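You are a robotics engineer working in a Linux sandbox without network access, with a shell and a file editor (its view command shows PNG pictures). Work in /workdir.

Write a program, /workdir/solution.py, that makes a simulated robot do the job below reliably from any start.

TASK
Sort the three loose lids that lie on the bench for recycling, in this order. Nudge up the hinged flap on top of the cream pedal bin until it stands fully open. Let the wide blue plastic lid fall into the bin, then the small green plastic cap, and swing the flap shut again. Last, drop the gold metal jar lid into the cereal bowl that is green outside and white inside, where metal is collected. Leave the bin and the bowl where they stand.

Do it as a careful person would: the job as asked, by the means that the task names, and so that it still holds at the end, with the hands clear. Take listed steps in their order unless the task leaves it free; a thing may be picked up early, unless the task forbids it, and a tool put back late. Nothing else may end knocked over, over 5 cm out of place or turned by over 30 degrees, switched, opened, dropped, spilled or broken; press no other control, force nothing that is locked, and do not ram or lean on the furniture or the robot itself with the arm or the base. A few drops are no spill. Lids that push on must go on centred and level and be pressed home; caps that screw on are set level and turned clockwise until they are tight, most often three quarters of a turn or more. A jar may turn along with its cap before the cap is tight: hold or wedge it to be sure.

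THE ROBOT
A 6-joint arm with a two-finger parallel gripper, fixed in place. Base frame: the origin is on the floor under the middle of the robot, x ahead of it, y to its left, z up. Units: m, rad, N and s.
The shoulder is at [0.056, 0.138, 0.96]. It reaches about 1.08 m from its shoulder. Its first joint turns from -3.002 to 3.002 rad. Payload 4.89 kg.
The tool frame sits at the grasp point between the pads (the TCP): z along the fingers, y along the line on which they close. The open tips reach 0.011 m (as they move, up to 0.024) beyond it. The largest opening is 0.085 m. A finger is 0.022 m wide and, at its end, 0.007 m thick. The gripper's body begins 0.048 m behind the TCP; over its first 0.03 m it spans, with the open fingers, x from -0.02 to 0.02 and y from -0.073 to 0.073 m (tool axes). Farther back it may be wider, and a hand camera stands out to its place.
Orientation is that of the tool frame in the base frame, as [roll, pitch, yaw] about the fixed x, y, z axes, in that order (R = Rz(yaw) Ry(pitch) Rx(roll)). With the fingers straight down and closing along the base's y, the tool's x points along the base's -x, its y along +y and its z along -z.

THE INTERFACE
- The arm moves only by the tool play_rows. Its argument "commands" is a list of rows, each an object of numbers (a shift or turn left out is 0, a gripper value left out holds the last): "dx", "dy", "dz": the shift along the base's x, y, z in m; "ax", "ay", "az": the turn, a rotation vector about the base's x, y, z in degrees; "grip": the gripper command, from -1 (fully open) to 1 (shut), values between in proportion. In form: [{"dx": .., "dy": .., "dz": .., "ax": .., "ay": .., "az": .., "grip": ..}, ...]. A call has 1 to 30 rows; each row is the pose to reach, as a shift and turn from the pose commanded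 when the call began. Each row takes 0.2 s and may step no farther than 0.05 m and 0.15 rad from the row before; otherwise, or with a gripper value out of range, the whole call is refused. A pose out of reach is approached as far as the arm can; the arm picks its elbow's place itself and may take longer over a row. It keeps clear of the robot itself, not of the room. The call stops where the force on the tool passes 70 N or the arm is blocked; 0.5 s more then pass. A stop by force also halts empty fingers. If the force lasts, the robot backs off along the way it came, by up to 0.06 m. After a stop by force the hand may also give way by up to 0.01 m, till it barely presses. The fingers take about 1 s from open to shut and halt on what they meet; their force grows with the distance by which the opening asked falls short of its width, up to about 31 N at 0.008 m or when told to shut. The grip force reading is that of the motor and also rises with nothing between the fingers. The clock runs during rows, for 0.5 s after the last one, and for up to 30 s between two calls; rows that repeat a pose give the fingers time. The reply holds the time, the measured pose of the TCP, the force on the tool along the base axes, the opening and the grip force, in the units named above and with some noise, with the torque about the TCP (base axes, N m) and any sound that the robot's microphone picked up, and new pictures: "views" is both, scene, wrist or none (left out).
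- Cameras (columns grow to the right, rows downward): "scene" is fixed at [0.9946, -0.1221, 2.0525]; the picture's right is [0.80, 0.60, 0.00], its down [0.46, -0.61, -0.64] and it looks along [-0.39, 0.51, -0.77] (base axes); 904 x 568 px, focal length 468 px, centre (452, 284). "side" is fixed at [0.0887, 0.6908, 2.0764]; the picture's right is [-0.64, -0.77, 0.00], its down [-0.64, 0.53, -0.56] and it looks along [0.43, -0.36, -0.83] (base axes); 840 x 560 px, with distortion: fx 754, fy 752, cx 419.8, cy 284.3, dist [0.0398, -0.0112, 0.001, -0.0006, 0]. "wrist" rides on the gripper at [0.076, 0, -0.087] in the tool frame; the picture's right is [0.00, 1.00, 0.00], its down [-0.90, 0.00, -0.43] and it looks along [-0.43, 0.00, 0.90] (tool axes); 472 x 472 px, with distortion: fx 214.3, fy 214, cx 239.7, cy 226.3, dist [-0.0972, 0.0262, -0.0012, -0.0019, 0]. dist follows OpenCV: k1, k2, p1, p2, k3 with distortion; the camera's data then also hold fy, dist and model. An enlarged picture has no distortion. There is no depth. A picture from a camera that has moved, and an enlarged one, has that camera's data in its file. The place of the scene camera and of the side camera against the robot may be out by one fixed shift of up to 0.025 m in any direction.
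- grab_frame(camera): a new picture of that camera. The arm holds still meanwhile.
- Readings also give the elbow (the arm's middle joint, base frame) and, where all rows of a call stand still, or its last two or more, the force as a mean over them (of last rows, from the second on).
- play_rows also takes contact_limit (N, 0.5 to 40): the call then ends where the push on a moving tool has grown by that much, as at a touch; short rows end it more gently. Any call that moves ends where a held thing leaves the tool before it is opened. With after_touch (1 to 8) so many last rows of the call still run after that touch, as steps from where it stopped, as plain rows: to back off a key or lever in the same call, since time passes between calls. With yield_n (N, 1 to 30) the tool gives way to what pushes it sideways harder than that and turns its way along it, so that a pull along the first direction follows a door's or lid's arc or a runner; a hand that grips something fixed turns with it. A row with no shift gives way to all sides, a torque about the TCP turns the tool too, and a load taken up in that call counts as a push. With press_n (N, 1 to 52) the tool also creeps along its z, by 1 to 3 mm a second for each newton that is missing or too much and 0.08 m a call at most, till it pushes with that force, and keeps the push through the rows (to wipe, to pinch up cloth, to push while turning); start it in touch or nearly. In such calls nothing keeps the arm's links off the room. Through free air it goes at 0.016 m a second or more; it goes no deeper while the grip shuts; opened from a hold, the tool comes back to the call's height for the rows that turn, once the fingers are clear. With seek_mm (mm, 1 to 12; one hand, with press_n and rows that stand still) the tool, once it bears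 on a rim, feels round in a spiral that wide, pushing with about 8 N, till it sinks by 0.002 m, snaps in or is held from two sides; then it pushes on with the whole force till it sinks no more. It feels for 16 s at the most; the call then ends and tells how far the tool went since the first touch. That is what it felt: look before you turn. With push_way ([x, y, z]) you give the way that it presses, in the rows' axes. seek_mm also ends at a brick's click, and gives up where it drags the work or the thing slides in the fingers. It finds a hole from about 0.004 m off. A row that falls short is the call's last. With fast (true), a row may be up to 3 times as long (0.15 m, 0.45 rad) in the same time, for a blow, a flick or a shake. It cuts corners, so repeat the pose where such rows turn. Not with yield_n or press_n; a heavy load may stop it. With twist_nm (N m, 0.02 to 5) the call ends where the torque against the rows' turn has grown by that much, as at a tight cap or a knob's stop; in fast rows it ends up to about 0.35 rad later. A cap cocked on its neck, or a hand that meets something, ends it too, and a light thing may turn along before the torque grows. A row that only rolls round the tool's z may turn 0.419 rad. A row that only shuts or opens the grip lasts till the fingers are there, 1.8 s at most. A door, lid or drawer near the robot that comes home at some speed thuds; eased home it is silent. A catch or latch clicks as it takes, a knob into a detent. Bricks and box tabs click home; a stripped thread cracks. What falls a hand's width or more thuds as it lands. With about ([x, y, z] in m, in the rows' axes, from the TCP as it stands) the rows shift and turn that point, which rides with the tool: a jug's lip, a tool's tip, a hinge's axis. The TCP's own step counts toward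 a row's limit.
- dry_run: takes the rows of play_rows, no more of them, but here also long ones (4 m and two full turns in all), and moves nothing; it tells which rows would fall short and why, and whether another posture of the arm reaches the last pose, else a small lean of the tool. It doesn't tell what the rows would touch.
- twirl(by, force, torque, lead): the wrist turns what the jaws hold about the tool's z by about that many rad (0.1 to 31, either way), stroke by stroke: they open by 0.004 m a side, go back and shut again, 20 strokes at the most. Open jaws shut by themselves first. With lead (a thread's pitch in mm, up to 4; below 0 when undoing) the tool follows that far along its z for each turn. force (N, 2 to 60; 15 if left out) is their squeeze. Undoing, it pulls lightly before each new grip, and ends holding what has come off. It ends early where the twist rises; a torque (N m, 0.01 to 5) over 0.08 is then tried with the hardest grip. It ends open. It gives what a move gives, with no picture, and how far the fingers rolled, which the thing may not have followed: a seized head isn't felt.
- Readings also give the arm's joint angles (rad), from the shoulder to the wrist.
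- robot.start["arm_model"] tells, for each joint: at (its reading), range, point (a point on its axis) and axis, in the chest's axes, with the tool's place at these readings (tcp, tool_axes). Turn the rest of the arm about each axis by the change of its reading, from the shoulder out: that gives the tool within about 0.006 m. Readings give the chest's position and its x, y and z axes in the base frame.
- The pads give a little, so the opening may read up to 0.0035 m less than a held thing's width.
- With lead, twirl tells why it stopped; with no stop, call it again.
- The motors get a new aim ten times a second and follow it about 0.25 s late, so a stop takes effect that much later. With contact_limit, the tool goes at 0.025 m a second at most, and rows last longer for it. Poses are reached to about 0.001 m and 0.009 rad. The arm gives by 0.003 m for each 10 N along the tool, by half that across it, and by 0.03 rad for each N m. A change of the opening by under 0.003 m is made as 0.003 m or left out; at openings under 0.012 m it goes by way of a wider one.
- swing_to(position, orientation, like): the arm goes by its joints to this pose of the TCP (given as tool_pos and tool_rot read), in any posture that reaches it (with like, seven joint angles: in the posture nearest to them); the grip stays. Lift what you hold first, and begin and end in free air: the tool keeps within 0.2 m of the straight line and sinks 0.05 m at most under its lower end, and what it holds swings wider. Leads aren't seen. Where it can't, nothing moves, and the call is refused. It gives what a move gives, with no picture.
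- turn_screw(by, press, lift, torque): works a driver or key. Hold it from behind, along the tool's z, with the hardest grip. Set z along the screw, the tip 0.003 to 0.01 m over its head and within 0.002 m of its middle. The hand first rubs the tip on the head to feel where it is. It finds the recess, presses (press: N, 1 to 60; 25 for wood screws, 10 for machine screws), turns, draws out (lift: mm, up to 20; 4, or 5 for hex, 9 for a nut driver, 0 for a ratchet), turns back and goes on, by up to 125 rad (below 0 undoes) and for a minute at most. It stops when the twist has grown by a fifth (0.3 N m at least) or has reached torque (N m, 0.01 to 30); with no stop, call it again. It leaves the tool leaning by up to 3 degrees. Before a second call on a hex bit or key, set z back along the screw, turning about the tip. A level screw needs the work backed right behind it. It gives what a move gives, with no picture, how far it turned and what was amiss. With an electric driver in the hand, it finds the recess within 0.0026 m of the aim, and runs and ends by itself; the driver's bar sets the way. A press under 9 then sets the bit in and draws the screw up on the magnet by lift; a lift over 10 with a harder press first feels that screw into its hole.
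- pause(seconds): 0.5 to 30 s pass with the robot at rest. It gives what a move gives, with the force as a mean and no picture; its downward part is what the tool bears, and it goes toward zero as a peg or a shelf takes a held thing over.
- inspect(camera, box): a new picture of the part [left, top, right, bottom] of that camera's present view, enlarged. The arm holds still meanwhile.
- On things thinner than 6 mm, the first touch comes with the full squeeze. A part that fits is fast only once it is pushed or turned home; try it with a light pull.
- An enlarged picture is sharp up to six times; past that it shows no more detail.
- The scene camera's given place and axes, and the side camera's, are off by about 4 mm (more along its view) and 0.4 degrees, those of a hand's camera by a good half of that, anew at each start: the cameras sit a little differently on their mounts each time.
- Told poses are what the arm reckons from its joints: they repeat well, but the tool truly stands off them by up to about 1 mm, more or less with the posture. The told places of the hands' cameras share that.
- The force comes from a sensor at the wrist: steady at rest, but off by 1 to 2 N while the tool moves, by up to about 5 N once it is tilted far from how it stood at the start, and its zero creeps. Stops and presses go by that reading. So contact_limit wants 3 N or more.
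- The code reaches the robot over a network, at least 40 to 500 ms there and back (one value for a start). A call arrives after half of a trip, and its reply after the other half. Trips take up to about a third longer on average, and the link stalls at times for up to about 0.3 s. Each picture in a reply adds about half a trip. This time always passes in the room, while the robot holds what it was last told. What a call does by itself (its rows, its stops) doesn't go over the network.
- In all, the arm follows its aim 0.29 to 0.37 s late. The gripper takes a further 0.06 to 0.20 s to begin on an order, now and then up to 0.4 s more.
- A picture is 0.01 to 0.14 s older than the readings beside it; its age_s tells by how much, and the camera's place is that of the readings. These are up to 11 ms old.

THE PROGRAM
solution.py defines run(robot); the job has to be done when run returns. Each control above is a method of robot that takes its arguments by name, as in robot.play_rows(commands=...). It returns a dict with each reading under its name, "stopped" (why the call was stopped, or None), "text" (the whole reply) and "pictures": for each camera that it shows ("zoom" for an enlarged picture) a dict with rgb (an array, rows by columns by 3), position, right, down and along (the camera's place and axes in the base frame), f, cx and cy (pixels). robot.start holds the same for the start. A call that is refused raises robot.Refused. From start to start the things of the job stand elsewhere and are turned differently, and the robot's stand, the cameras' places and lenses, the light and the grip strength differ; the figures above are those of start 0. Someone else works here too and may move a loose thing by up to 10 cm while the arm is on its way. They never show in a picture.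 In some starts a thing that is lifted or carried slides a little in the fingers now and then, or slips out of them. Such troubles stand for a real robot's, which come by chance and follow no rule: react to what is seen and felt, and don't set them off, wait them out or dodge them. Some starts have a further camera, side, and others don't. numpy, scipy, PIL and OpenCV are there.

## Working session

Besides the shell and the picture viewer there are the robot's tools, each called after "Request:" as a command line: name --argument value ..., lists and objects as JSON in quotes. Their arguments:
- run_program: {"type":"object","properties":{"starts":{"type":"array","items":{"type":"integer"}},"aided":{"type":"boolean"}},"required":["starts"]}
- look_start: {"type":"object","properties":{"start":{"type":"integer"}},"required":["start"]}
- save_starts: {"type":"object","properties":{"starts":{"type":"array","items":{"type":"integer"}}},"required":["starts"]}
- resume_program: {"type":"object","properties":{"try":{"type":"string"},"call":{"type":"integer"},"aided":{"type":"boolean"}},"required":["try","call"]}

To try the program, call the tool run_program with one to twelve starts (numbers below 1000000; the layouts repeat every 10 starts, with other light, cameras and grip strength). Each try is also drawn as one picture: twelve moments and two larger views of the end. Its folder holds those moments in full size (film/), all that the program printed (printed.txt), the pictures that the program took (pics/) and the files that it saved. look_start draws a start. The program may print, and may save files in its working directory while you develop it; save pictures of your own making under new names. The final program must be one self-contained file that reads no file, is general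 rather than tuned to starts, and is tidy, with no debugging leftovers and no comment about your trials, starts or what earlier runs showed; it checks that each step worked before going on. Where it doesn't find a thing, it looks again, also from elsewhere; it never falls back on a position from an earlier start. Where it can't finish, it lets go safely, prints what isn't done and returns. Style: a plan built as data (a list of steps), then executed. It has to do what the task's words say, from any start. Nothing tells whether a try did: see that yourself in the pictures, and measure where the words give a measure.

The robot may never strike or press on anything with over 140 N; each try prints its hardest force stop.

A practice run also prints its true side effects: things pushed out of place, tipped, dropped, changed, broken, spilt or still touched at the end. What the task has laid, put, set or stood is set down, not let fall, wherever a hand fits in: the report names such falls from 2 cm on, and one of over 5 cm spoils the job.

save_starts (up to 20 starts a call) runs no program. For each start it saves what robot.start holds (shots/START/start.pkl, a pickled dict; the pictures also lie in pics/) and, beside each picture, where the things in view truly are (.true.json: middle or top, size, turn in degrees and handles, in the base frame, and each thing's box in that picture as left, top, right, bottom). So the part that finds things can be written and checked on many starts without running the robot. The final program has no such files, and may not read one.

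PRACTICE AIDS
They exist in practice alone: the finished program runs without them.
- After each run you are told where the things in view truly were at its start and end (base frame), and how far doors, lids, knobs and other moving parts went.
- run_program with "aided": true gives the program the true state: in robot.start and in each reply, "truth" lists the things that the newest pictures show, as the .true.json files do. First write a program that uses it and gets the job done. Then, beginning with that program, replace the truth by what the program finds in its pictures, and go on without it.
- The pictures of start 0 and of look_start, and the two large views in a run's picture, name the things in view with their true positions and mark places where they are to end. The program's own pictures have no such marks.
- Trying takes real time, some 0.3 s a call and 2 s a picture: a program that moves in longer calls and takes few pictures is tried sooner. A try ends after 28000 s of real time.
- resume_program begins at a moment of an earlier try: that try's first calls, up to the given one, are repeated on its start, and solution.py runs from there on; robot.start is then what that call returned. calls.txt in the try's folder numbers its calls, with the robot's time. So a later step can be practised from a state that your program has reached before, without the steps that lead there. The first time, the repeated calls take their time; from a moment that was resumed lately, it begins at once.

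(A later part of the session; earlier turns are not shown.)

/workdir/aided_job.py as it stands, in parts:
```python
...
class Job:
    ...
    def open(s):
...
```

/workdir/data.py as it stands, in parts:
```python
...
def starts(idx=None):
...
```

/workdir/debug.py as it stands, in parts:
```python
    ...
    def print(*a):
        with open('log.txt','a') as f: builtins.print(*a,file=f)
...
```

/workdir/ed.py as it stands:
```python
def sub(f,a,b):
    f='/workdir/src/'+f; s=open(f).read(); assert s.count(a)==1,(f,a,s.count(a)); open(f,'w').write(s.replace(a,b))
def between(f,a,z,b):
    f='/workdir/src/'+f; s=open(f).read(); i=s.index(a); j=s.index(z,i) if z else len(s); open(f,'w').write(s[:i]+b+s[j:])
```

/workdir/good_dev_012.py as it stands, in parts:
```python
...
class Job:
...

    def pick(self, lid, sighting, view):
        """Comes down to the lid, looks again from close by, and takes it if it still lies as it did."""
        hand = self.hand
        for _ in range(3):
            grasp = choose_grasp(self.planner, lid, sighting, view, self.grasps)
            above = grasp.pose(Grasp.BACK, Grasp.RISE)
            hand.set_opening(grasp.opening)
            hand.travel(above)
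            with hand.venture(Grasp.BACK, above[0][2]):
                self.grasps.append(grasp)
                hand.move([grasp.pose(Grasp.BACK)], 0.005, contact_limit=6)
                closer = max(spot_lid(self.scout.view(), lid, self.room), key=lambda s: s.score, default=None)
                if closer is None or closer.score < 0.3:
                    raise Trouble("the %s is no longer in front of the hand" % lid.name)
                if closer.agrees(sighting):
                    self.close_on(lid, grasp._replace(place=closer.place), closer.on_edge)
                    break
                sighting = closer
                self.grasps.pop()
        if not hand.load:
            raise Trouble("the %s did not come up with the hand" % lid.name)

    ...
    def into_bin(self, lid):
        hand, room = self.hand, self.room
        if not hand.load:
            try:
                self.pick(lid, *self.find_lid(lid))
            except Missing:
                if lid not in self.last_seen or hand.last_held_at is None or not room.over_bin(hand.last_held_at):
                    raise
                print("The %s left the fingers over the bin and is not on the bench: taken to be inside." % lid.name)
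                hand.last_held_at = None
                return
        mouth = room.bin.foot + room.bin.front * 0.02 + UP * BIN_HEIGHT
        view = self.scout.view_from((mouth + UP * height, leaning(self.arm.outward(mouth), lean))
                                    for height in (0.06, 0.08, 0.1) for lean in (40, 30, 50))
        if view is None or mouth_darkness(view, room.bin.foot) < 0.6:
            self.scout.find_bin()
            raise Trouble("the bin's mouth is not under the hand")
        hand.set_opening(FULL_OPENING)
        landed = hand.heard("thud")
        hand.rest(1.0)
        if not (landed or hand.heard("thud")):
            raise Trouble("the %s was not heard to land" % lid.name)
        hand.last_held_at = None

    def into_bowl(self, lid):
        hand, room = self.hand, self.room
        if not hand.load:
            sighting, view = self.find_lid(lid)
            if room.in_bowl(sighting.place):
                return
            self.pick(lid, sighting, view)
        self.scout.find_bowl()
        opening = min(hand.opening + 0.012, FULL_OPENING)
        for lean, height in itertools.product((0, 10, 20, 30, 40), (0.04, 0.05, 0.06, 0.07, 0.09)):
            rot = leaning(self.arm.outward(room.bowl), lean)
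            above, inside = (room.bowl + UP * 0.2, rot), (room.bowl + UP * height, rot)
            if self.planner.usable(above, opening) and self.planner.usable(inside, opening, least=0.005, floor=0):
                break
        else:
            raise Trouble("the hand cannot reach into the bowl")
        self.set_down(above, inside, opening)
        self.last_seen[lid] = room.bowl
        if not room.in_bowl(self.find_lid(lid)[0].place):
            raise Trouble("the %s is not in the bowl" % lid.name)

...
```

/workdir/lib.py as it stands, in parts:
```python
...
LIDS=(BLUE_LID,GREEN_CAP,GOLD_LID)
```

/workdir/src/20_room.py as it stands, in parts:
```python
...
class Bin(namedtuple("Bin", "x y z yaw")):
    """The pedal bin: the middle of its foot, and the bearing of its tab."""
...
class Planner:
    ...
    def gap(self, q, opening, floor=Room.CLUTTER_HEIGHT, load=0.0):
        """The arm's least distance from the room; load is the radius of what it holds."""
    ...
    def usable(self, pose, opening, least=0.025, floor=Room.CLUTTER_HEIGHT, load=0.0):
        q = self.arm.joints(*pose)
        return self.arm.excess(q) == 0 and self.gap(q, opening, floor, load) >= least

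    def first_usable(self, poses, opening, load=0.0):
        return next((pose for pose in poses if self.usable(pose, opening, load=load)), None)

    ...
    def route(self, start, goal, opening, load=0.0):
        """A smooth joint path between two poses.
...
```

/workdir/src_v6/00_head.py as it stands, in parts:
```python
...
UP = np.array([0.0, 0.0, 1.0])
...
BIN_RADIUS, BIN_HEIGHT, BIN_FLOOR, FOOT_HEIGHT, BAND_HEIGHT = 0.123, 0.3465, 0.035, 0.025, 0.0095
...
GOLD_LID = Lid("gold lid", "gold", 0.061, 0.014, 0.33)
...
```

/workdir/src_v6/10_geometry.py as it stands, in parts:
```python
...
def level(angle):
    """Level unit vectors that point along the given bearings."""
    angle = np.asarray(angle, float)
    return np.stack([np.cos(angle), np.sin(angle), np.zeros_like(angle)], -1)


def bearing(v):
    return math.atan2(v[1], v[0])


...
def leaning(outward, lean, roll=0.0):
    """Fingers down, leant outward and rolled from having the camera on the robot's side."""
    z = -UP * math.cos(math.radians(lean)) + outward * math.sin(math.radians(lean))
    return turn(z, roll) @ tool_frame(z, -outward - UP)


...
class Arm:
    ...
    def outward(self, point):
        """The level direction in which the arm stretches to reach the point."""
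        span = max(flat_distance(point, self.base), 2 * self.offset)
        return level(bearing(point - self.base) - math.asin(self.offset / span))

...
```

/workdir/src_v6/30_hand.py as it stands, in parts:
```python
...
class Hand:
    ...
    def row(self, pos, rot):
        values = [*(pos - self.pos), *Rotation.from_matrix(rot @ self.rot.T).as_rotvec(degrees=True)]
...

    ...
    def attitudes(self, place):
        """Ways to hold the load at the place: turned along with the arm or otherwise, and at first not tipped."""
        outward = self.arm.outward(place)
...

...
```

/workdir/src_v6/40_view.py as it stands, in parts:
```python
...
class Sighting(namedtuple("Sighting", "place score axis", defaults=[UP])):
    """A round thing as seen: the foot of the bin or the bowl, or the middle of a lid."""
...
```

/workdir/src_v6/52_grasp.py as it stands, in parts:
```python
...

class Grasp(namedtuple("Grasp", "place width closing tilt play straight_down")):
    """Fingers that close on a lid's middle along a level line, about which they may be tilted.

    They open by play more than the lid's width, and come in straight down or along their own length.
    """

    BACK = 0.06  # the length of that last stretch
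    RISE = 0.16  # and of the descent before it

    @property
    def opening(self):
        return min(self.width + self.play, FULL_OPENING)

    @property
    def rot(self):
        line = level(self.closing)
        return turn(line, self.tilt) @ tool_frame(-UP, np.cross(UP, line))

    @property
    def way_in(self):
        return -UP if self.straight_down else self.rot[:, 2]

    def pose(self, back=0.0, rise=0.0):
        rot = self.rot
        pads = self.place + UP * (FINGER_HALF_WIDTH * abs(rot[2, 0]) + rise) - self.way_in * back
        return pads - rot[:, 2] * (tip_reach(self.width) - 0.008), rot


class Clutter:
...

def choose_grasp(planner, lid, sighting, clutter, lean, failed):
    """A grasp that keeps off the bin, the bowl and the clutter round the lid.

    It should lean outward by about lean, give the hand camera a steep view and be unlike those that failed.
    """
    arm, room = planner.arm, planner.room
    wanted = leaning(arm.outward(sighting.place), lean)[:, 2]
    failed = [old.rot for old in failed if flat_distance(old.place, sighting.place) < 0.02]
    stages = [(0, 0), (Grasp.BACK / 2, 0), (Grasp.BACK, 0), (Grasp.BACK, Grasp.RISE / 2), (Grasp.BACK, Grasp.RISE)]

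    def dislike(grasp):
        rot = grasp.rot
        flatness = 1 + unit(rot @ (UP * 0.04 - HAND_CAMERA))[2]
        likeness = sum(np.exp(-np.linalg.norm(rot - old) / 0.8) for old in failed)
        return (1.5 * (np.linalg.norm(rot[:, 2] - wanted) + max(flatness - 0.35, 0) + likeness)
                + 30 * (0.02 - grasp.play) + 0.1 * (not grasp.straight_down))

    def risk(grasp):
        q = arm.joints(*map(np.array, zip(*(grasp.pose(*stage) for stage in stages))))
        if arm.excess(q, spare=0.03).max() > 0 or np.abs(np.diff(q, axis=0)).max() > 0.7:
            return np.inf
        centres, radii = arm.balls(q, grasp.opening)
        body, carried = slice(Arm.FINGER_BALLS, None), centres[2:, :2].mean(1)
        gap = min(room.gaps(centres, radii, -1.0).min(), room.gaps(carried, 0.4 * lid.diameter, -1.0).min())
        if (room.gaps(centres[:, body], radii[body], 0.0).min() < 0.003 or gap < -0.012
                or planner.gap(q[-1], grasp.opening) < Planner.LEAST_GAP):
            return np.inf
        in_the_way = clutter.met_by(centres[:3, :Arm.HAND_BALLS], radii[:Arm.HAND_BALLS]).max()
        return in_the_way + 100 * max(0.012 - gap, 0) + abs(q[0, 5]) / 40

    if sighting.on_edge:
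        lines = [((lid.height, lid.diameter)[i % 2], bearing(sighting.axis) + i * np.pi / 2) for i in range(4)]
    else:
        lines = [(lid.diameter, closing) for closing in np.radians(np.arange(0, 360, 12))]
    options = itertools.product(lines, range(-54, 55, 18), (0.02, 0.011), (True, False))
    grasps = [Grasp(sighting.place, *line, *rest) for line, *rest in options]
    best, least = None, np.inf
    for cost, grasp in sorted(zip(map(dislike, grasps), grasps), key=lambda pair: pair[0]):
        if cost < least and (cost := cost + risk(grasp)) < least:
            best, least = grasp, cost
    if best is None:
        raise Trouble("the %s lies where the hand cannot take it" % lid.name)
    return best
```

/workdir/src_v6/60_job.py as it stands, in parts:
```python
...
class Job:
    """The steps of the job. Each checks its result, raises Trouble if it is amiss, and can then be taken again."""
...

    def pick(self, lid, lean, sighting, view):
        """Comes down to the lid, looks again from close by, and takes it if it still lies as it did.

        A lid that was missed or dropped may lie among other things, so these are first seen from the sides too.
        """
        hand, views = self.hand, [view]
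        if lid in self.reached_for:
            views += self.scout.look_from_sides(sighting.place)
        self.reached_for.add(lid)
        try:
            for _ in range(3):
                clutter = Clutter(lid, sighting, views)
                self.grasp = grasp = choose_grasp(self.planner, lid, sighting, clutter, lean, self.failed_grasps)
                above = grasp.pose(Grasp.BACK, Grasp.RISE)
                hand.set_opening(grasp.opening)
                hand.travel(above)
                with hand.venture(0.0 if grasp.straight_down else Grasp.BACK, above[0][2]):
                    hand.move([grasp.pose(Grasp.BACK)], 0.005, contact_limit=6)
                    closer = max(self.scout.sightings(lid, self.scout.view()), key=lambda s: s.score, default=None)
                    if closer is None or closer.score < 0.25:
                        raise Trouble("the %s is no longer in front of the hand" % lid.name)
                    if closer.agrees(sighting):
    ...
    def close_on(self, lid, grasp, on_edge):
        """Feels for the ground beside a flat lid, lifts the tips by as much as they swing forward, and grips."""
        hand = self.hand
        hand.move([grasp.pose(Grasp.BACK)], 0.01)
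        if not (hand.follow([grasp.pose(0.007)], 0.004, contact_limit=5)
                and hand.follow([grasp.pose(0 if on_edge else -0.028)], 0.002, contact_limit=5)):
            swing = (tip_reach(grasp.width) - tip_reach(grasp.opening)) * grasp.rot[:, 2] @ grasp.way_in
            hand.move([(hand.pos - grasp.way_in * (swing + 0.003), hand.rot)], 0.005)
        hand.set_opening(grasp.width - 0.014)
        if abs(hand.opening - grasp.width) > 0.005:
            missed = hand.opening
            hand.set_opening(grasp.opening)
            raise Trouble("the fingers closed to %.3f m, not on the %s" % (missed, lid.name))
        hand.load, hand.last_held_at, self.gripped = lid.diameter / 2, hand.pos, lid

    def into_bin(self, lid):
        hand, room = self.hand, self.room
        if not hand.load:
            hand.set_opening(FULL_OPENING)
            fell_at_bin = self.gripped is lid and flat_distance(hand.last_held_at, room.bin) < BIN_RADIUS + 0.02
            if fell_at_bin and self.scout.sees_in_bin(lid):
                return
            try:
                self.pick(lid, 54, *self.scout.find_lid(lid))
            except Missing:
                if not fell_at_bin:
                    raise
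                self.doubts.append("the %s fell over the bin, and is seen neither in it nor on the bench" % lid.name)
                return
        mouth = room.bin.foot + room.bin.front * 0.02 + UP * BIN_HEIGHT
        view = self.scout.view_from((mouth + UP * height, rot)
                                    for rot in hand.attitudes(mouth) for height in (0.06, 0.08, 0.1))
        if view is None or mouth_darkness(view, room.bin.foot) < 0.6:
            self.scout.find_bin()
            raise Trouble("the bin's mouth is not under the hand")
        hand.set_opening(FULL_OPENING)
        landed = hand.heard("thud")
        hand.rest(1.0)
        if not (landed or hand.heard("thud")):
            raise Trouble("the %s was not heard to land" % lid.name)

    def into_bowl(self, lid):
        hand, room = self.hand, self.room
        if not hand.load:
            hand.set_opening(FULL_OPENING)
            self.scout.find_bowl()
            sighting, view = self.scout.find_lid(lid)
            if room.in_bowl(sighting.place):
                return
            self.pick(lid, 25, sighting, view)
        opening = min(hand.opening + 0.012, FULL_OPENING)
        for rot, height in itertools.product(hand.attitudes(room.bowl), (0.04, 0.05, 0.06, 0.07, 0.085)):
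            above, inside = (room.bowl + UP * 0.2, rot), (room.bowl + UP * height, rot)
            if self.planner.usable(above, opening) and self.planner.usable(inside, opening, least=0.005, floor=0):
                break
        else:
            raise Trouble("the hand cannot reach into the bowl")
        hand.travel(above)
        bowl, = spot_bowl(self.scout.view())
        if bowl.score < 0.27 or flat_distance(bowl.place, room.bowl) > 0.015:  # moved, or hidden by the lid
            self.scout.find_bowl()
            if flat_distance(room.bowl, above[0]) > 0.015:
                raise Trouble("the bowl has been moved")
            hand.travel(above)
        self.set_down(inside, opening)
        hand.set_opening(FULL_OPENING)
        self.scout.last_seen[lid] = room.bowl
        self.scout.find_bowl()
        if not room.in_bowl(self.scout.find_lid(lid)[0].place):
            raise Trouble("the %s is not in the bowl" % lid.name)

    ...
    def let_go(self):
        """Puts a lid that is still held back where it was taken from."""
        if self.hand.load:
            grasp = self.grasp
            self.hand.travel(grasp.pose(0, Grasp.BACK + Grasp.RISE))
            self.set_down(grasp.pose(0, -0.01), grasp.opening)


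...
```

```bash
cd /workdir && python3 - <<'E'
from ed import *
sub('52_grasp.py','"place width closing tilt play straight_down"','"place width closing tilt play straight_down rise"')
between('52_grasp.py','    They open by play','    @property\n    def opening','''    They open by play more than the lid's width, come down by rise, and then in: straight down or along their length.
    """

    BACK = 0.06  # the length of that last stretch
    FULL_RISE = 0.16

''')
sub('52_grasp.py','''def choose_grasp(planner, lid, sighting, clutter, lean, failed):''','''def choose_grasp(planner, lid, sighting, clutter, failed):''')
sub('52_grasp.py','''    It should lean outward by about lean, give the hand camera a steep view and be unlike those that failed.
''','''    It should be upright, which holds best, give the hand camera a steep view and be unlike those that failed.
''')
sub('52_grasp.py','''    wanted = leaning(arm.outward(sighting.place), lean)[:, 2]
''','')
sub('52_grasp.py','''    stages = [(0, 0), (Grasp.BACK / 2, 0), (Grasp.BACK, 0), (Grasp.BACK, Grasp.RISE / 2), (Grasp.BACK, Grasp.RISE)]
''','')
sub('52_grasp.py','''        return (1.5 * (np.linalg.norm(rot[:, 2] - wanted) + max(flatness - 0.35, 0) + likeness)
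                + 30 * (0.02 - grasp.play) + 0.1 * (not grasp.straight_down))
''','''        return (1.5 * (np.linalg.norm(rot[:, 2] + UP) + max(flatness - 0.35, 0) + likeness) + 30 * (0.02 - grasp.play)
                + 0.1 * (not grasp.straight_down) + 2 * (Grasp.FULL_RISE - grasp.rise))
''')
sub('52_grasp.py','''    def risk(grasp):
''','''    def risk(grasp):
        stages = [(0, 0), (Grasp.BACK / 2, 0), (Grasp.BACK, 0), (Grasp.BACK, grasp.rise / 2), (Grasp.BACK, grasp.rise)]
''')
sub('52_grasp.py','return in_the_way + 100','return in_the_way * Grasp.FULL_RISE / grasp.rise + 100')
sub('52_grasp.py','(0.02, 0.011), (True, False))','(0.02, 0.011), (True, False), (Grasp.FULL_RISE, 0.075))')
sub('60_job.py','def pick(self, lid, lean, sighting, view)','def pick(self, lid, sighting, view)')
sub('60_job.py','clutter, lean, self.failed_grasps','clutter, self.failed_grasps')
sub('60_job.py','grasp.pose(Grasp.BACK, Grasp.RISE)','grasp.pose(Grasp.BACK, grasp.rise)')
sub('60_job.py','self.pick(lid, 54, *','self.pick(lid, *')
sub('60_job.py','self.pick(lid, 25, sighting','self.pick(lid, sighting')
sub('60_job.py','grasp.pose(0, Grasp.BACK + Grasp.RISE)','grasp.pose(0, Grasp.BACK + grasp.rise)')
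E
cat > tcarry.py <<'E'
import data,sys,time
exec(open('lib.py').read())
class Fake:
    def __init__(s,st): s.start=st
class Free:
    def met_by(s,c,r): return np.zeros(len(c))
seen=set(); rng=np.random.default_rng(1); J=float(sys.argv[1]) if len(sys.argv)>1 else 0
for name,p,tr,_,st in data.starts(range(10)):
    n=name.split('_')[0]
    if n in seen: continue
    seen.add(n)
    job=Job(Fake(st)); room,hand=job.room,job.hand
    c=np.array(tr['bin']['centre']); room.bench=.9; room.bin=Bin(c[0],c[1],.9,bearing(np.array(tr['flap']['handles'][0])-c)); room.flap=94.
    room.bowl=np.array([*tr['bowl']['centre'][:2],.9])
    inward=level(np.radians(tr['green']['yaw']+90)); row=[]
    for lid in LIDS:
        p=np.array(tr[lid.colour]['centre'])+J*level(rng.uniform(0,7)); room.flap=0. if lid is GOLD_LID else 94.
        t=time.process_time()
        try: g=choose_grasp(job.planner,lid,Sighting(p,1),Free(),[])
        except Trouble as e: row.append(str(e)); continue
        t1=time.process_time()-t
        hand.pos,hand.rot=g.pose(Grasp.BACK,g.rise); hand.opening=lid.diameter; hand.load=lid.diameter/2
        if lid is GOLD_LID:
            opening=hand.opening+.012
            for rot, height in itertools.product(hand.attitudes(room.bowl), (0.04, 0.05, 0.06, 0.07, 0.085)):
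                above, inside = (room.bowl + UP * 0.2, rot), (room.bowl + UP * height, rot)
                if job.planner.usable(above, opening) and job.planner.usable(inside, opening, least=0.005, floor=0): break
            else: row.append('no bowl'); continue
            goal=above
        else:
            mouth=room.bin.foot+room.bin.front*.02+UP*BIN_HEIGHT; height=0
            goal=job.planner.first_usable(((mouth+UP*h,rot) for rot in hand.attitudes(mouth) for h in (.06,.08,.1)),hand.opening,hand.load)
        t=time.process_time()
        try: q=job.planner.route((hand.pos,hand.rot),goal,hand.opening,hand.load)
        except Exception as e: row.append('%s'%(e)); continue
        t2=time.process_time()-t
        pos,rot=job.arm.pose(q); tip=np.degrees(np.arccos(np.clip(rot[:,2,:]@hand.rot[2],-1,1)))
        dl=np.maximum(np.linalg.norm(np.diff(pos,axis=0),axis=1)/.03,(Rotation.from_matrix(rot[1:])*Rotation.from_matrix(rot[:-1]).inv()).magnitude()/.13)*.2
        depth=(pos[1:]-np.array(tr['green']['centre']))@inward
        row.append('%s %3d r%.2f cpu %.1f %.1f t %.1f tip %2.0f/%2.0f fwd %.2f top %.2f gap %2.0f%s'%(lid.colour[:2],g.tilt,g.rise,t1,t2,dl.sum(),tip.max(),tip[-1],-depth.min(),pos[:,2].max()-.9,1000*job.planner.gap(q,hand.opening,load=hand.load).min(),' h%.2f'%height if height else ''))
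    print(n,' | '.join(row))
E
python3 tcarry.py; python3 tcarry.py 0.06
```

```text
s0 bl   0 r0.16 cpu 0.2 0.4 t 6.2 tip 51/ 0 fwd -0.03 top 0.69 gap 31 | gr   0 r0.16 cpu 0.2 0.4 t 5.8 tip 48/ 0 fwd -0.00 top 0.69 gap 20 | go   0 r0.16 cpu 0.2 0.4 t 1.7 tip 30/30 fwd -0.04 top 0.24 gap 49 h0.06
s1 bl   0 r0.16 cpu 0.2 0.4 t 6.3 tip 45/ 8 fwd -0.03 top 0.69 gap 31 | gr   0 r0.16 cpu 0.2 0.4 t 5.5 tip 41/ 8 fwd 0.01 top 0.69 gap 31 | go   0 r0.16 cpu 0.2 0.4 t 1.9 tip  1/ 0 fwd -0.04 top 0.24 gap 69 h0.05
s2 bl   0 r0.07 cpu 0.2 0.3 t 7.1 tip 51/ 8 fwd 0.02 top 0.69 gap 26 | gr   0 r0.16 cpu 0.2 0.4 t 5.6 tip 51/ 8 fwd -0.00 top 0.68 gap 23 | go   0 r0.16 cpu 0.2 0.4 t 1.5 tip 30/30 fwd -0.04 top 0.24 gap 44 h0.06
s3 bl   0 r0.16 cpu 0.2 0.4 t 6.3 tip 47/ 8 fwd 0.01 top 0.69 gap 27 | gr   0 r0.07 cpu 0.3 0.4 t 6.1 tip 49/ 8 fwd 0.02 top 0.68 gap 24 | go   0 r0.16 cpu 0.2 0.4 t 1.4 tip 16/16 fwd -0.04 top 0.24 gap 63 h0.05
s4 bl   0 r0.07 cpu 0.2 0.4 t 6.8 tip 49/ 0 fwd -0.01 top 0.68 gap 27 | gr   0 r0.07 cpu 0.3 0.4 t 6.3 tip 49/ 0 fwd -0.00 top 0.68 gap 24 | go   0 r0.16 cpu 0.2 0.3 t 1.3 tip  8/ 8 fwd -0.04 top 0.24 gap 54 h0.05
s5 bl   0 r0.07 cpu 0.2 0.4 t 7.1 tip 48/ 8 fwd 0.03 top 0.68 gap 28 | gr   0 r0.16 cpu 0.2 0.4 t 5.7 tip 50/ 8 fwd 0.03 top 0.69 gap 29 | go   0 r0.16 cpu 0.2 0.4 t 1.5 tip 16/16 fwd -0.04 top 0.24 gap 56 h0.05
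s6 bl   0 r0.07 cpu 0.2 0.3 t 4.9 tip 17/ 0 fwd 0.02 top 0.48 gap 28 | gr   0 r0.16 cpu 0.2 0.3 t 3.0 tip  7/ 0 fwd 0.02 top 0.44 gap 27 | go   0 r0.16 cpu 0.2 0.3 t 1.5 tip 30/30 fwd -0.04 top 0.24 gap 50 h0.06
s7 bl   0 r0.16 cpu 0.2 0.4 t 6.2 tip 51/ 0 fwd -0.03 top 0.69 gap 31 | gr   0 r0.16 cpu 0.2 0.4 t 5.8 tip 48/ 0 fwd -0.00 top 0.69 gap 20 | go   0 r0.16 cpu 0.2 0.4 t 1.6 tip 30/30 fwd -0.04 top 0.24 gap 47 h0.06
s8 bl   0 r0.07 cpu 0.2 0.4 t 5.0 tip 17/ 0 fwd 0.03 top 0.49 gap 28 | gr   0 r0.16 cpu 0.2 0.4 t 3.0 tip  6/ 0 fwd 0.03 top 0.43 gap 27 | go   0 r0.16 cpu 0.2 0.4 t 1.8 tip 30/30 fwd -0.04 top 0.24 gap 45 h0.06
s9 bl   0 r0.16 cpu 0.2 0.4 t 6.2 tip 47/ 8 fwd -0.02 top 0.69 gap 27 | gr   0 r0.16 cpu 0.2 0.4 t 5.7 tip 49/ 8 fwd -0.00 top 0.69 gap 26 | go   0 r0.16 cpu 0.2 0.4 t 1.7 tip 16/16 fwd -0.04 top 0.24 gap 59 h0.05
s0 bl   0 r0.16 cpu 0.2 0.4 t 6.4 tip 46/ 0 fwd 0.02 top 0.69 gap 27 | gr   0 r0.16 cpu 0.2 0.4 t 5.7 tip 47/ 0 fwd 0.00 top 0.68 gap 26 | go   0 r0.16 cpu 0.2 0.4 t 1.3 tip 30/30 fwd -0.10 top 0.24 gap 48 h0.06
s1 bl   0 r0.16 cpu 0.2 0.4 t 5.9 tip 45/ 8 fwd -0.04 top 0.69 gap 30 | gr   0 r0.16 cpu 0.2 0.4 t 5.5 tip 38/ 8 fwd 0.06 top 0.68 gap 31 | go   0 r0.16 cpu 0.2 0.4 t 2.3 tip  1/ 0 fwd 0.01 top 0.25 gap 69 h0.05
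s2 bl -18 r0.16 cpu 0.3 0.3 t 6.7 tip 41/ 0 fwd -0.03 top 0.69 gap 31 | gr  18 r0.16 cpu 0.7 0.4 t 5.5 tip 56/ 0 fwd 0.04 top 0.68 gap 21 | go   0 r0.16 cpu 0.2 0.4 t 1.8 tip 30/30 fwd 0.02 top 0.24 gap 48 h0.06
s3 bl   0 r0.07 cpu 0.2 0.4 t 6.6 tip 50/ 8 fwd 0.01 top 0.68 gap 28 | gr   0 r0.16 cpu 0.2 0.4 t 5.5 tip 49/ 8 fwd 0.01 top 0.69 gap 27 | go   0 r0.16 cpu 0.2 0.4 t 1.7 tip 16/16 fwd 0.01 top 0.24 gap 59 h0.06
s4 bl   0 r0.16 cpu 0.2 0.4 t 6.2 tip 41/ 0 fwd 0.04 top 0.67 gap 26 | gr   0 r0.16 cpu 0.2 0.4 t 5.7 tip 44/ 0 fwd 0.01 top 0.68 gap 27 | go   0 r0.16 cpu 0.2 0.4 t 1.0 tip  8/ 8 fwd -0.05 top 0.24 gap 54 h0.06
s5 bl   0 r0.16 cpu 0.2 0.4 t 6.5 tip 46/ 8 fwd 0.05 top 0.68 gap 27 | gr   0 r0.16 cpu 0.2 0.4 t 5.7 tip 53/ 8 fwd 0.03 top 0.70 gap 29 | go   0 r0.16 cpu 0.2 0.4 t 1.5 tip 16/16 fwd -0.01 top 0.24 gap 56 h0.06
s6 bl   0 r0.07 cpu 0.2 0.4 t 4.6 tip 20/ 0 fwd 0.02 top 0.47 gap 28 | gr   0 r0.16 cpu 0.2 0.4 t 2.7 tip  6/ 0 fwd 0.02 top 0.44 gap 27 | go   0 r0.07 cpu 0.2 0.4 t 1.5 tip 30/30 fwd -0.07 top 0.20 gap 22 h0.06
s7 bl   0 r0.16 cpu 0.2 0.4 t 6.3 tip 50/ 0 fwd -0.03 top 0.70 gap 32 | gr   0 r0.16 cpu 0.2 0.4 t 5.5 tip 42/ 0 fwd 0.05 top 0.67 gap 24 | go   0 r0.16 cpu 0.2 0.4 t 1.3 tip 30/30 fwd -0.10 top 0.24 gap 42 h0.06
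s8 bl -18 r0.16 cpu 0.3 0.4 t 4.6 tip  7/ 0 fwd 0.03 top 0.48 gap 39 | gr   0 r0.16 cpu 0.2 0.4 t 3.3 tip  6/ 0 fwd 0.03 top 0.43 gap 27 | go   0 r0.16 cpu 0.2 0.3 t 2.2 tip 30/30 fwd 0.02 top 0.24 gap 52 h0.06
s9 bl   0 r0.16 cpu 0.2 0.4 t 6.2 tip 49/ 8 fwd -0.02 top 0.69 gap 29 | gr  18 r0.16 cpu 0.8 1.2 t 5.8 tip 46/ 0 fwd 0.04 top 0.66 gap 27 | go   0 r0.16 cpu 0.2 0.4 t 1.4 tip 16/16 fwd -0.10 top 0.24 gap 61 h0.06
```

```bash
cd /workdir && python3 - <<'E'
from ed import *
sub('60_job.py','(swing + 0.003)','(swing + 0.002)')
E
./build.sh d
```

```text
1325 solution.py
```

Request:
run_program --starts '[640,641,642,643,644,645,646,647,648,649]'

```text
start 640: the program ran to its end; ended at 285 s after 135 calls; force stops 0; side effects: none; picture: runs/048_start640/film.png
truly, at the start (base frame, m): pedal bin lid middle [0.48, 0.482, 1.263], turned to -0.0 degrees (shut 0.0, open 94.0); lid middle [0.834, 0.127, 0.913], turned -45.0 degrees; pedal bin middle [0.481, 0.481, 1.072], turned -135.0 degrees; lid middle [0.665, 0.24, 0.909], turned -45.0 degrees; lid middle [0.764, 0.198, 0.907], turned -45.0 degrees; cereal bowl middle [0.938, 0.351, 0.934], turned 68.0 degrees
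truly, at the end (base frame, m): pedal bin lid middle [0.48, 0.481, 1.263], turned to -0.0 degrees (shut 0.0, open 94.0); pedal bin middle [0.481, 0.48, 1.072], turned -135.0 degrees; lid middle [0.94, 0.35, 0.915], turned -37.0 degrees; cereal bowl middle [0.938, 0.351, 0.934], turned 68.0 degrees; kitchen scale tare button middle [1.032, 0.473, 0.919], slid to -0.0 (shut 0.0, open 0.002); mug middle [1.054, 0.163, 0.947], turned 155.0 degrees; sink stopper middle [1.124, 0.304, 0.917], turned -45.0 degrees; kettle lid middle [0.823, 0.704, 1.115], turned to -0.0 degrees (shut 0.0, open 82.0); kitchen scale middle [1.054, 0.573, 0.909], turned -45.0 degrees; measuring jug middle [1.209, 0.46, 0.972], turned -45.0 degrees; kettle middle [0.804, 0.724, 1.014], turned 135.0 degrees; mug middle [0.622, 0.58, 0.947], turned -75.0 degrees
truly, parts that move: pedal bin lid turns from 0 (shut) to 94 (open) degrees: -0 at the start, -0 to 94 on the way, -0 at the end; kitchen scale tare button slides from 0 (shut) to 2 (open) mm: -0 at the start, -0 to -0 on the way, -0 at the end; kettle lid turns from 0 (shut) to 82 (open) degrees: -0 at the start, -0 to -0 on the way, -0 at the end; pedal turns from 0 (shut) to 6 (open) degrees: -0 at the start, -0 to -0 on the way, -0 at the end; toaster browning dial turns from 0 (shut) to 250 (open) degrees: 100 at the start, 100 to 100 on the way, 100 at the end; toaster cancel button slides from 0 (shut) to 2 (open) mm: -0 at the start, -0 to -0 on the way, -0 at the end; toaster lever slides from 0 (shut) to 76 (open) mm: -0 at the start, -0 to -0 on the way, -0 at the end; cutlery drawer slides from 0 (shut) to 380 (open) mm: 0.1 at the start, 0.1 to 0.1 on the way, 0.1 at the end
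All steps are done.

start 641: the program ran to its end; ended at 283 s after 132 calls; force stops 0; side effects: none; picture: runs/048_start641/film.png
truly, at the start (base frame, m): pedal bin lid middle [0.623, -0.268, 1.263], turned to -0.0 degrees (shut 0.0, open 94.0); lid middle [0.269, -0.622, 0.913], turned -135.0 degrees; pedal bin middle [0.622, -0.269, 1.072], turned 135.0 degrees; lid middle [0.382, -0.453, 0.909], turned -135.0 degrees; lid middle [0.339, -0.552, 0.907], turned -135.0 degrees; cereal bowl middle [0.61, -0.578, 0.934], turned 126.0 degrees; pedal middle [0.728, -0.163, 0.939], turned to -0.0 degrees (shut 0.0, open 6.0)
truly, at the end (base frame, m): pedal bin lid middle [0.623, -0.268, 1.263], turned to -0.0 degrees (shut 0.0, open 94.0); pedal bin middle [0.622, -0.269, 1.072], turned 135.0 degrees; lid middle [0.611, -0.578, 0.915], turned -114.0 degrees; cereal bowl middle [0.61, -0.578, 0.934], turned 126.0 degrees; kettle lid middle [0.845, -0.611, 1.115], turned to -0.0 degrees (shut 0.0, open 82.0); kitchen scale tare button middle [0.614, -0.82, 0.919], slid to -0.0 (shut 0.0, open 0.002); mug middle [0.721, -0.41, 0.947], turned -165.0 degrees; kettle middle [0.865, -0.591, 1.014], turned 45.0 degrees; kitchen scale middle [0.714, -0.841, 0.909], turned -135.0 degrees; kettle base middle [0.843, -0.614, 0.911], turned 45.0 degrees; sink stopper middle [0.445, -0.912, 0.917], turned -135.0 degrees; mug middle [0.304, -0.841, 0.947], turned 65.0 degrees; measuring jug middle [0.601, -0.997, 0.972], turned -135.0 degrees; kettle base plug middle [0.925, -0.826, 1.06], turned -135.0 degrees
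truly, parts that move: pedal bin lid turns from 0 (shut) to 94 (open) degrees: -0 at the start, -0 to 94 on the way, -0 at the end; pedal turns from 0 (shut) to 6 (open) degrees: -0 at the start, -0 to -0 on the way, -0 at the end; kettle lid turns from 0 (shut) to 82 (open) degrees: -0 at the start, -0 to -0 on the way, -0 at the end; kitchen scale tare button slides from 0 (shut) to 2 (open) mm: -0 at the start, -0 to -0 on the way, -0 at the end; towel drawer slides from 0 (shut) to 380 (open) mm: 0 at the start, 0 to 0 on the way, 0 at the end; toaster browning dial turns from 0 (shut) to 250 (open) degrees: 100 at the start, 100 to 100 on the way, 100 at the end; toaster cancel button slides from 0 (shut) to 2 (open) mm: -0 at the start, -0 to -0 on the way, -0 at the end; toaster lever slides from 0 (shut) to 76 (open) mm: -0 at the start, -0 to -0 on the way, -0 at the end
All steps are done.

start 642: the program ran to its end; ended at 256 s after 133 calls; force stops 0; side effects: none; picture: runs/048_start642/film.png
truly, at the start (base frame, m): pedal bin lid middle [0.515, 0.517, 1.263], turned to -0.0 degrees (shut 0.0, open 94.0); lid middle [0.87, 0.163, 0.913], turned -45.0 degrees; pedal bin middle [0.516, 0.516, 1.072], turned -135.0 degrees; lid middle [0.7, 0.276, 0.909], turned -45.0 degrees; lid middle [0.799, 0.233, 0.907], turned -45.0 degrees; cereal bowl middle [0.873, 0.416, 0.934], turned 59.0 degrees
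truly, at the end (base frame, m): pedal bin lid middle [0.515, 0.517, 1.263], turned to -0.0 degrees (shut 0.0, open 94.0); pedal bin middle [0.516, 0.516, 1.072], turned -135.0 degrees; lid middle [0.876, 0.418, 0.915], turned -32.0 degrees; cereal bowl middle [0.873, 0.416, 0.934], turned 59.0 degrees; mug middle [1.089, 0.198, 0.947], turned 155.0 degrees; kitchen scale tare button middle [1.067, 0.508, 0.919], slid to -0.0 (shut 0.0, open 0.002); sink stopper middle [1.16, 0.339, 0.917], turned -45.0 degrees; mug middle [0.658, 0.615, 0.947], turned -75.0 degrees; kettle lid middle [0.858, 0.739, 1.115], turned to -0.0 degrees (shut 0.0, open 82.0); kitchen scale middle [1.089, 0.608, 0.909], turned -45.0 degrees
truly, parts that move: pedal bin lid turns from 0 (shut) to 94 (open) degrees: -0 at the start, -0 to 94 on the way, -0 at the end; kettle lid turns from 0 (shut) to 82 (open) degrees: -0 at the start, -0 to -0 on the way, -0 at the end; kitchen scale tare button slides from 0 (shut) to 2 (open) mm: -0 at the start, -0 to -0 on the way, -0 at the end; pedal turns from 0 (shut) to 6 (open) degrees: -0 at the start, -0 to -0 on the way, -0 at the end; toaster browning dial turns from 0 (shut) to 250 (open) degrees: 100 at the start, 100 to 100 on the way, 100 at the end; toaster cancel button slides from 0 (shut) to 2 (open) mm: -0 at the start, -0 to -0 on the way, -0 at the end; toaster lever slides from 0 (shut) to 76 (open) mm: -0 at the start, -0 to -0 on the way, -0 at the end; cutlery drawer slides from 0 (shut) to 380 (open) mm: 0.1 at the start, 0.1 to 0.1 on the way, 0.1 at the end
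All steps are done.

start 643: the program ran to its end; ended at 272 s after 129 calls; force stops 0; side effects: none; picture: runs/048_start643/film.png
truly, at the start (base frame, m): pedal bin lid middle [0.674, 0.132, 1.263], turned to -0.0 degrees (shut 0.0, open 94.0); lid middle [0.73, -0.35, 0.913], turned -90.0 degrees; pedal bin middle [0.674, 0.131, 1.072], turned 176.0 degrees; lid middle [0.69, -0.15, 0.909], turned -90.0 degrees; lid middle [0.73, -0.25, 0.907], turned -90.0 degrees; cereal bowl middle [0.927, -0.249, 0.934], turned 66.0 degrees; pedal middle [0.684, 0.281, 0.939], turned to -0.0 degrees (shut 0.0, open 6.0)
truly, at the end (base frame, m): pedal bin lid middle [0.674, 0.132, 1.263], turned to -0.0 degrees (shut 0.0, open 94.0); pedal bin middle [0.674, 0.131, 1.072], turned 176.0 degrees; lid middle [0.93, -0.251, 0.915], turned -84.0 degrees; cereal bowl middle [0.927, -0.249, 0.934], turned 66.0 degrees; mug middle [0.91, -0.48, 0.947], turned 110.0 degrees; sink stopper middle [1.06, -0.43, 0.917], turned -90.0 degrees; kitchen scale tare button middle [1.114, -0.245, 0.919], slid to -0.0 (shut 0.0, open 0.002); measuring jug middle [1.23, -0.38, 0.972], turned -90.0 degrees; kitchen scale middle [1.2, -0.19, 0.909], turned -90.0 degrees
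truly, parts that move: pedal bin lid turns from 0 (shut) to 94 (open) degrees: -0 at the start, -0 to 94 on the way, -0 at the end; pedal turns from 0 (shut) to 6 (open) degrees: -0 at the start, -0 to -0 on the way, -0 at the end; kitchen scale tare button slides from 0 (shut) to 2 (open) mm: -0 at the start, -0 to -0 on the way, -0 at the end; kettle lid turns from 0 (shut) to 82 (open) degrees: -0 at the start, -0 to -0 on the way, -0 at the end; toaster browning dial turns from 0 (shut) to 250 (open) degrees: 100 at the start, 100 to 100 on the way, 100 at the end; toaster cancel button slides from 0 (shut) to 2 (open) mm: -0 at the start, -0 to -0 on the way, -0 at the end; cutlery drawer slides from 0 (shut) to 380 (open) mm: 0.1 at the start, 0.1 to 0.1 on the way, 0.1 at the end; towel drawer slides from 0 (shut) to 380 (open) mm: 0 at the start, 0 to 0 on the way, 0 at the end
All steps are done.

start 644: the program ran to its end; ended at 248 s after 133 calls; force stops 0; side effects: none; picture: runs/048_start644/film.png
truly, at the start (base frame, m): pedal bin lid middle [0.515, 0.446, 1.263], turned to -0.0 degrees (shut 0.0, open 94.0); lid middle [0.87, 0.092, 0.913], turned -45.0 degrees; pedal bin middle [0.516, 0.445, 1.072], turned -135.0 degrees; lid middle [0.7, 0.205, 0.909], turned -45.0 degrees; lid middle [0.799, 0.163, 0.907], turned -45.0 degrees; cereal bowl middle [0.81, 0.347, 0.934], turned -143.0 degrees
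truly, at the end (base frame, m): pedal bin lid middle [0.515, 0.446, 1.263], turned to -0.0 degrees (shut 0.0, open 94.0); pedal bin middle [0.516, 0.445, 1.072], turned -135.0 degrees; lid middle [0.811, 0.348, 0.915], turned -31.0 degrees; cereal bowl middle [0.81, 0.347, 0.934], turned -143.0 degrees; kitchen scale tare button middle [1.067, 0.438, 0.919], slid to -0.0 (shut 0.0, open 0.002); mug middle [1.089, 0.127, 0.947], turned 155.0 degrees; kettle lid middle [0.858, 0.668, 1.115], turned to -0.0 degrees (shut 0.0, open 82.0); mug middle [0.658, 0.544, 0.947], turned -75.0 degrees; sink stopper middle [1.16, 0.269, 0.917], turned -45.0 degrees; kitchen scale middle [1.089, 0.537, 0.909], turned -45.0 degrees; kettle middle [0.839, 0.688, 1.014], turned 135.0 degrees
truly, parts that move: pedal bin lid turns from 0 (shut) to 94 (open) degrees: -0 at the start, -0 to 94 on the way, -0 at the end; kettle lid turns from 0 (shut) to 82 (open) degrees: -0 at the start, -0 to -0 on the way, -0 at the end; kitchen scale tare button slides from 0 (shut) to 2 (open) mm: -0 at the start, -0 to -0 on the way, -0 at the end; pedal turns from 0 (shut) to 6 (open) degrees: -0 at the start, -0 to -0 on the way, -0 at the end; towel drawer slides from 0 (shut) to 380 (open) mm: 0 at the start, 0 to 0 on the way, 0 at the end; toaster browning dial turns from 0 (shut) to 250 (open) degrees: 100 at the start, 100 to 100 on the way, 100 at the end; toaster cancel button slides from 0 (shut) to 2 (open) mm: -0 at the start, -0 to -0 on the way, -0 at the end; toaster lever slides from 0 (shut) to 76 (open) mm: -0 at the start, -0 to -0 on the way, -0 at the end
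All steps are done.

start 645: the program ran to its end; ended at 305 s after 128 calls; force stops 0; side effects: none; picture: runs/048_start645/film.png
truly, at the start (base frame, m): pedal bin lid middle [0.404, 0.533, 1.263], turned to -0.0 degrees (shut 0.0, open 94.0); lid middle [0.87, 0.163, 0.913], turned -45.0 degrees; pedal bin middle [0.405, 0.532, 1.072], turned -138.0 degrees; lid middle [0.7, 0.276, 0.909], turned -45.0 degrees; lid middle [0.799, 0.233, 0.907], turned -45.0 degrees; cereal bowl middle [0.81, 0.447, 0.934], turned 88.0 degrees
truly, at the end (base frame, m): pedal bin lid middle [0.404, 0.533, 1.263], turned to -0.0 degrees (shut 0.0, open 94.0); pedal bin middle [0.405, 0.532, 1.072], turned -138.0 degrees; lid middle [0.813, 0.447, 0.915], turned -29.0 degrees; cereal bowl middle [0.81, 0.447, 0.934], turned 88.0 degrees; kettle lid middle [0.858, 0.739, 1.115], turned to -0.0 degrees (shut 0.0, open 82.0); kitchen scale tare button middle [1.067, 0.508, 0.919], slid to -0.0 (shut 0.0, open 0.002); mug middle [0.658, 0.615, 0.947], turned -75.0 degrees; mug middle [1.089, 0.198, 0.947], turned 155.0 degrees; kettle middle [0.839, 0.759, 1.014], turned 135.0 degrees; sink stopper middle [1.16, 0.339, 0.917], turned -45.0 degrees; kitchen scale middle [1.089, 0.608, 0.909], turned -45.0 degrees; kettle base middle [0.861, 0.737, 0.911], turned 135.0 degrees
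truly, parts that move: pedal bin lid turns from 0 (shut) to 94 (open) degrees: -0 at the start, -0 to 94 on the way, -0 at the end; kettle lid turns from 0 (shut) to 82 (open) degrees: -0 at the start, -0 to -0 on the way, -0 at the end; kitchen scale tare button slides from 0 (shut) to 2 (open) mm: -0 at the start, -0 to -0 on the way, -0 at the end; towel drawer slides from 0 (shut) to 380 (open) mm: 0 at the start, 0 to 0 on the way, 0 at the end; pedal turns from 0 (shut) to 6 (open) degrees: -0 at the start, -0 to -0 on the way, -0 at the end; toaster browning dial turns from 0 (shut) to 250 (open) degrees: 100 at the start, 100 to 100 on the way, 100 at the end; toaster cancel button slides from 0 (shut) to 2 (open) mm: -0 at the start, -0 to -0 on the way, -0 at the end; cutlery drawer slides from 0 (shut) to 380 (open) mm: 0.1 at the start, 0.1 to 0.1 on the way, 0.1 at the end
All steps are done.

start 646: the program ran to its end; ended at 243 s after 126 calls; force stops 0; side effects: none; picture: runs/048_start646/film.png
truly, at the start (base frame, m): pedal bin lid middle [0.672, 0.05, 1.263], turned to -0.0 degrees (shut 0.0, open 94.0); lid middle [0.73, -0.5, 0.913], turned -90.0 degrees; pedal bin middle [0.672, 0.051, 1.072], turned -10.0 degrees; lid middle [0.69, -0.3, 0.909], turned -90.0 degrees; lid middle [0.73, -0.4, 0.907], turned -90.0 degrees; cereal bowl middle [0.938, -0.405, 0.934], turned -43.0 degrees; pedal middle [0.646, -0.097, 0.939], turned to -0.0 degrees (shut 0.0, open 6.0)
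truly, at the end (base frame, m): pedal bin lid middle [0.672, 0.05, 1.263], turned to -0.0 degrees (shut 0.0, open 94.0); pedal bin middle [0.672, 0.051, 1.072], turned -10.0 degrees; lid middle [0.939, -0.406, 0.915], turned -74.0 degrees; cereal bowl middle [0.938, -0.405, 0.934], turned -43.0 degrees; mug middle [0.91, -0.63, 0.947], turned 110.0 degrees; kitchen scale tare button middle [1.114, -0.395, 0.919], slid to -0.0 (shut 0.0, open 0.002); sink stopper middle [1.06, -0.58, 0.917], turned -90.0 degrees; measuring jug middle [1.23, -0.53, 0.972], turned -90.0 degrees; kitchen scale middle [1.2, -0.34, 0.909], turned -90.0 degrees; kettle lid middle [1.129, -0.085, 1.115], turned to -0.0 degrees (shut 0.0, open 82.0)
truly, parts that move: pedal bin lid turns from 0 (shut) to 94 (open) degrees: -0 at the start, -0 to 94 on the way, -0 at the end; pedal turns from 0 (shut) to 6 (open) degrees: -0 at the start, -0 to -0 on the way, -0 at the end; kitchen scale tare button slides from 0 (shut) to 2 (open) mm: -0 at the start, -0 to -0 on the way, -0 at the end; kettle lid turns from 0 (shut) to 82 (open) degrees: -0 at the start, -0 to -0 on the way, -0 at the end
All steps are done.

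start 647: the program ran to its end; ended at 268 s after 133 calls; force stops 0; side effects: none; picture: runs/048_start647/film.png
truly, at the start (base frame, m): pedal bin lid middle [0.48, 0.482, 1.263], turned to -0.0 degrees (shut 0.0, open 94.0); lid middle [0.834, 0.127, 0.913], turned -45.0 degrees; pedal bin middle [0.481, 0.481, 1.072], turned -135.0 degrees; lid middle [0.665, 0.24, 0.909], turned -45.0 degrees; lid middle [0.764, 0.198, 0.907], turned -45.0 degrees; cereal bowl middle [0.905, 0.362, 0.934], turned -122.0 degrees
truly, at the end (base frame, m): pedal bin lid middle [0.48, 0.482, 1.263], turned to -0.0 degrees (shut 0.0, open 94.0); pedal bin middle [0.481, 0.481, 1.072], turned -135.0 degrees; lid middle [0.907, 0.363, 0.915], turned -32.0 degrees; cereal bowl middle [0.905, 0.362, 0.934], turned -122.0 degrees; mug middle [1.054, 0.163, 0.947], turned 155.0 degrees; kitchen scale tare button middle [1.032, 0.473, 0.919], slid to -0.0 (shut 0.0, open 0.002); sink stopper middle [1.124, 0.304, 0.917], turned -45.0 degrees; kitchen scale middle [1.054, 0.573, 0.909], turned -45.0 degrees; measuring jug middle [1.209, 0.46, 0.972], turned -45.0 degrees; kettle lid middle [0.823, 0.704, 1.115], turned to -0.0 degrees (shut 0.0, open 82.0)
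truly, parts that move: pedal bin lid turns from 0 (shut) to 94 (open) degrees: -0 at the start, -0 to 94 on the way, -0 at the end; kitchen scale tare button slides from 0 (shut) to 2 (open) mm: -0 at the start, -0 to -0 on the way, -0 at the end; kettle lid turns from 0 (shut) to 82 (open) degrees: -0 at the start, -0 to -0 on the way, -0 at the end; pedal turns from 0 (shut) to 6 (open) degrees: -0 at the start, -0 to -0 on the way, -0 at the end; toaster browning dial turns from 0 (shut) to 250 (open) degrees: 100 at the start, 100 to 100 on the way, 100 at the end; toaster cancel button slides from 0 (shut) to 2 (open) mm: -0 at the start, -0 to -0 on the way, -0 at the end; toaster lever slides from 0 (shut) to 76 (open) mm: -0 at the start, -0 to -0 on the way, -0 at the end; cutlery drawer slides from 0 (shut) to 380 (open) mm: 0.1 at the start, 0.1 to 0.1 on the way, 0.1 at the end
All steps are done.

start 648: the program ran to its end; ended at 296 s after 151 calls; force stops 0; side effects: none; picture: runs/048_start648/film.png
truly, at the start (base frame, m): pedal bin lid middle [0.438, 0.499, 1.263], turned to -0.0 degrees (shut 0.0, open 94.0); lid middle [0.87, 0.163, 0.913], turned -45.0 degrees; pedal bin middle [0.438, 0.5, 1.072], turned 47.0 degrees; lid middle [0.7, 0.276, 0.909], turned -45.0 degrees; lid middle [0.799, 0.233, 0.907], turned -45.0 degrees; cereal bowl middle [0.908, 0.447, 0.934], turned 86.0 degrees; pedal middle [0.547, 0.398, 0.939], turned to -0.0 degrees (shut 0.0, open 6.0)
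truly, at the end (base frame, m): pedal bin lid middle [0.438, 0.499, 1.263], turned to -0.0 degrees (shut 0.0, open 94.0); pedal bin middle [0.438, 0.5, 1.072], turned 47.0 degrees; lid middle [0.911, 0.448, 0.915], turned -26.0 degrees; cereal bowl middle [0.908, 0.447, 0.934], turned 86.0 degrees; kettle lid middle [0.858, 0.739, 1.115], turned to -0.0 degrees (shut 0.0, open 82.0); kitchen scale tare button middle [1.067, 0.508, 0.919], slid to -0.0 (shut 0.0, open 0.002); kettle middle [0.839, 0.759, 1.014], turned 135.0 degrees; mug middle [0.658, 0.615, 0.947], turned -75.0 degrees; kitchen scale middle [1.089, 0.608, 0.909], turned -45.0 degrees; sink stopper middle [1.16, 0.339, 0.917], turned -45.0 degrees; kettle base middle [0.861, 0.737, 0.911], turned 135.0 degrees; mug middle [1.089, 0.198, 0.947], turned 155.0 degrees; measuring jug middle [1.245, 0.495, 0.972], turned -45.0 degrees; kettle base plug middle [1.073, 0.819, 1.06], turned -45.0 degrees
truly, parts that move: pedal bin lid turns from 0 (shut) to 94 (open) degrees: -0 at the start, -0 to 94 on the way, -0 at the end; pedal turns from 0 (shut) to 6 (open) degrees: -0 at the start, -0 to -0 on the way, -0 at the end; kettle lid turns from 0 (shut) to 82 (open) degrees: -0 at the start, -0 to -0 on the way, -0 at the end; kitchen scale tare button slides from 0 (shut) to 2 (open) mm: -0 at the start, -0 to -0 on the way, -0 at the end; towel drawer slides from 0 (shut) to 380 (open) mm: 0 at the start, 0 to 0 on the way, 0 at the end; kettle switch turns from 0 (shut) to 14 (open) degrees: 0 at the start, 0 to 0 on the way, 0 at the end
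Trying to let the green cap fall into the bin: the green cap did not come up with the hand.
All steps are done.

start 649: the program ran to its end; ended at 299 s after 152 calls; force stops 0; side effects: none; picture: runs/048_start649/film.png
truly, at the start (base frame, m): pedal bin lid middle [0.445, 0.517, 1.263], turned to -0.0 degrees (shut 0.0, open 94.0); lid middle [0.799, 0.163, 0.913], turned -45.0 degrees; pedal bin middle [0.445, 0.516, 1.072], turned -135.0 degrees; lid middle [0.629, 0.276, 0.909], turned -45.0 degrees; lid middle [0.728, 0.233, 0.907], turned -45.0 degrees; cereal bowl middle [0.849, 0.438, 0.934], turned 42.0 degrees
truly, at the end (base frame, m): pedal bin lid middle [0.445, 0.517, 1.263], turned to -0.0 degrees (shut 0.0, open 94.0); pedal bin middle [0.445, 0.516, 1.072], turned -135.0 degrees; lid middle [0.852, 0.439, 0.915], turned -31.0 degrees; cereal bowl middle [0.849, 0.438, 0.934], turned 42.0 degrees; kitchen scale tare button middle [0.996, 0.508, 0.919], slid to -0.0 (shut 0.0, open 0.002); mug middle [1.018, 0.198, 0.947], turned 155.0 degrees; sink stopper middle [1.089, 0.339, 0.917], turned -45.0 degrees; kettle lid middle [0.788, 0.739, 1.115], turned to -0.0 degrees (shut 0.0, open 82.0); kitchen scale middle [1.018, 0.608, 0.909], turned -45.0 degrees; mug middle [0.587, 0.615, 0.947], turned -75.0 degrees; measuring jug middle [1.174, 0.495, 0.972], turned -45.0 degrees; kettle middle [0.768, 0.759, 1.014], turned 135.0 degrees
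truly, parts that move: pedal bin lid turns from 0 (shut) to 94 (open) degrees: -0 at the start, -0 to 94 on the way, -0 at the end; kettle lid turns from 0 (shut) to 82 (open) degrees: -0 at the start, -0 to -0 on the way, -0 at the end; kitchen scale tare button slides from 0 (shut) to 2 (open) mm: -0 at the start, -0 to -0 on the way, -0 at the end; pedal turns from 0 (shut) to 6 (open) degrees: -0 at the start, -0 to -0 on the way, -0 at the end; toaster browning dial turns from 0 (shut) to 250 (open) degrees: 100 at the start, 100 to 100 on the way, 100 at the end; toaster cancel button slides from 0 (shut) to 2 (open) mm: -0 at the start, -0 to -0 on the way, -0 at the end; toaster lever slides from 0 (shut) to 76 (open) mm: -0 at the start, -0 to -0 on the way, -0 at the end; cutlery drawer slides from 0 (shut) to 380 (open) mm: 0.1 at the start, 0.1 to 0.1 on the way, 0.1 at the end
Trying to let the green cap fall into the bin: it slipped out of the fingers.
All steps are done.
```

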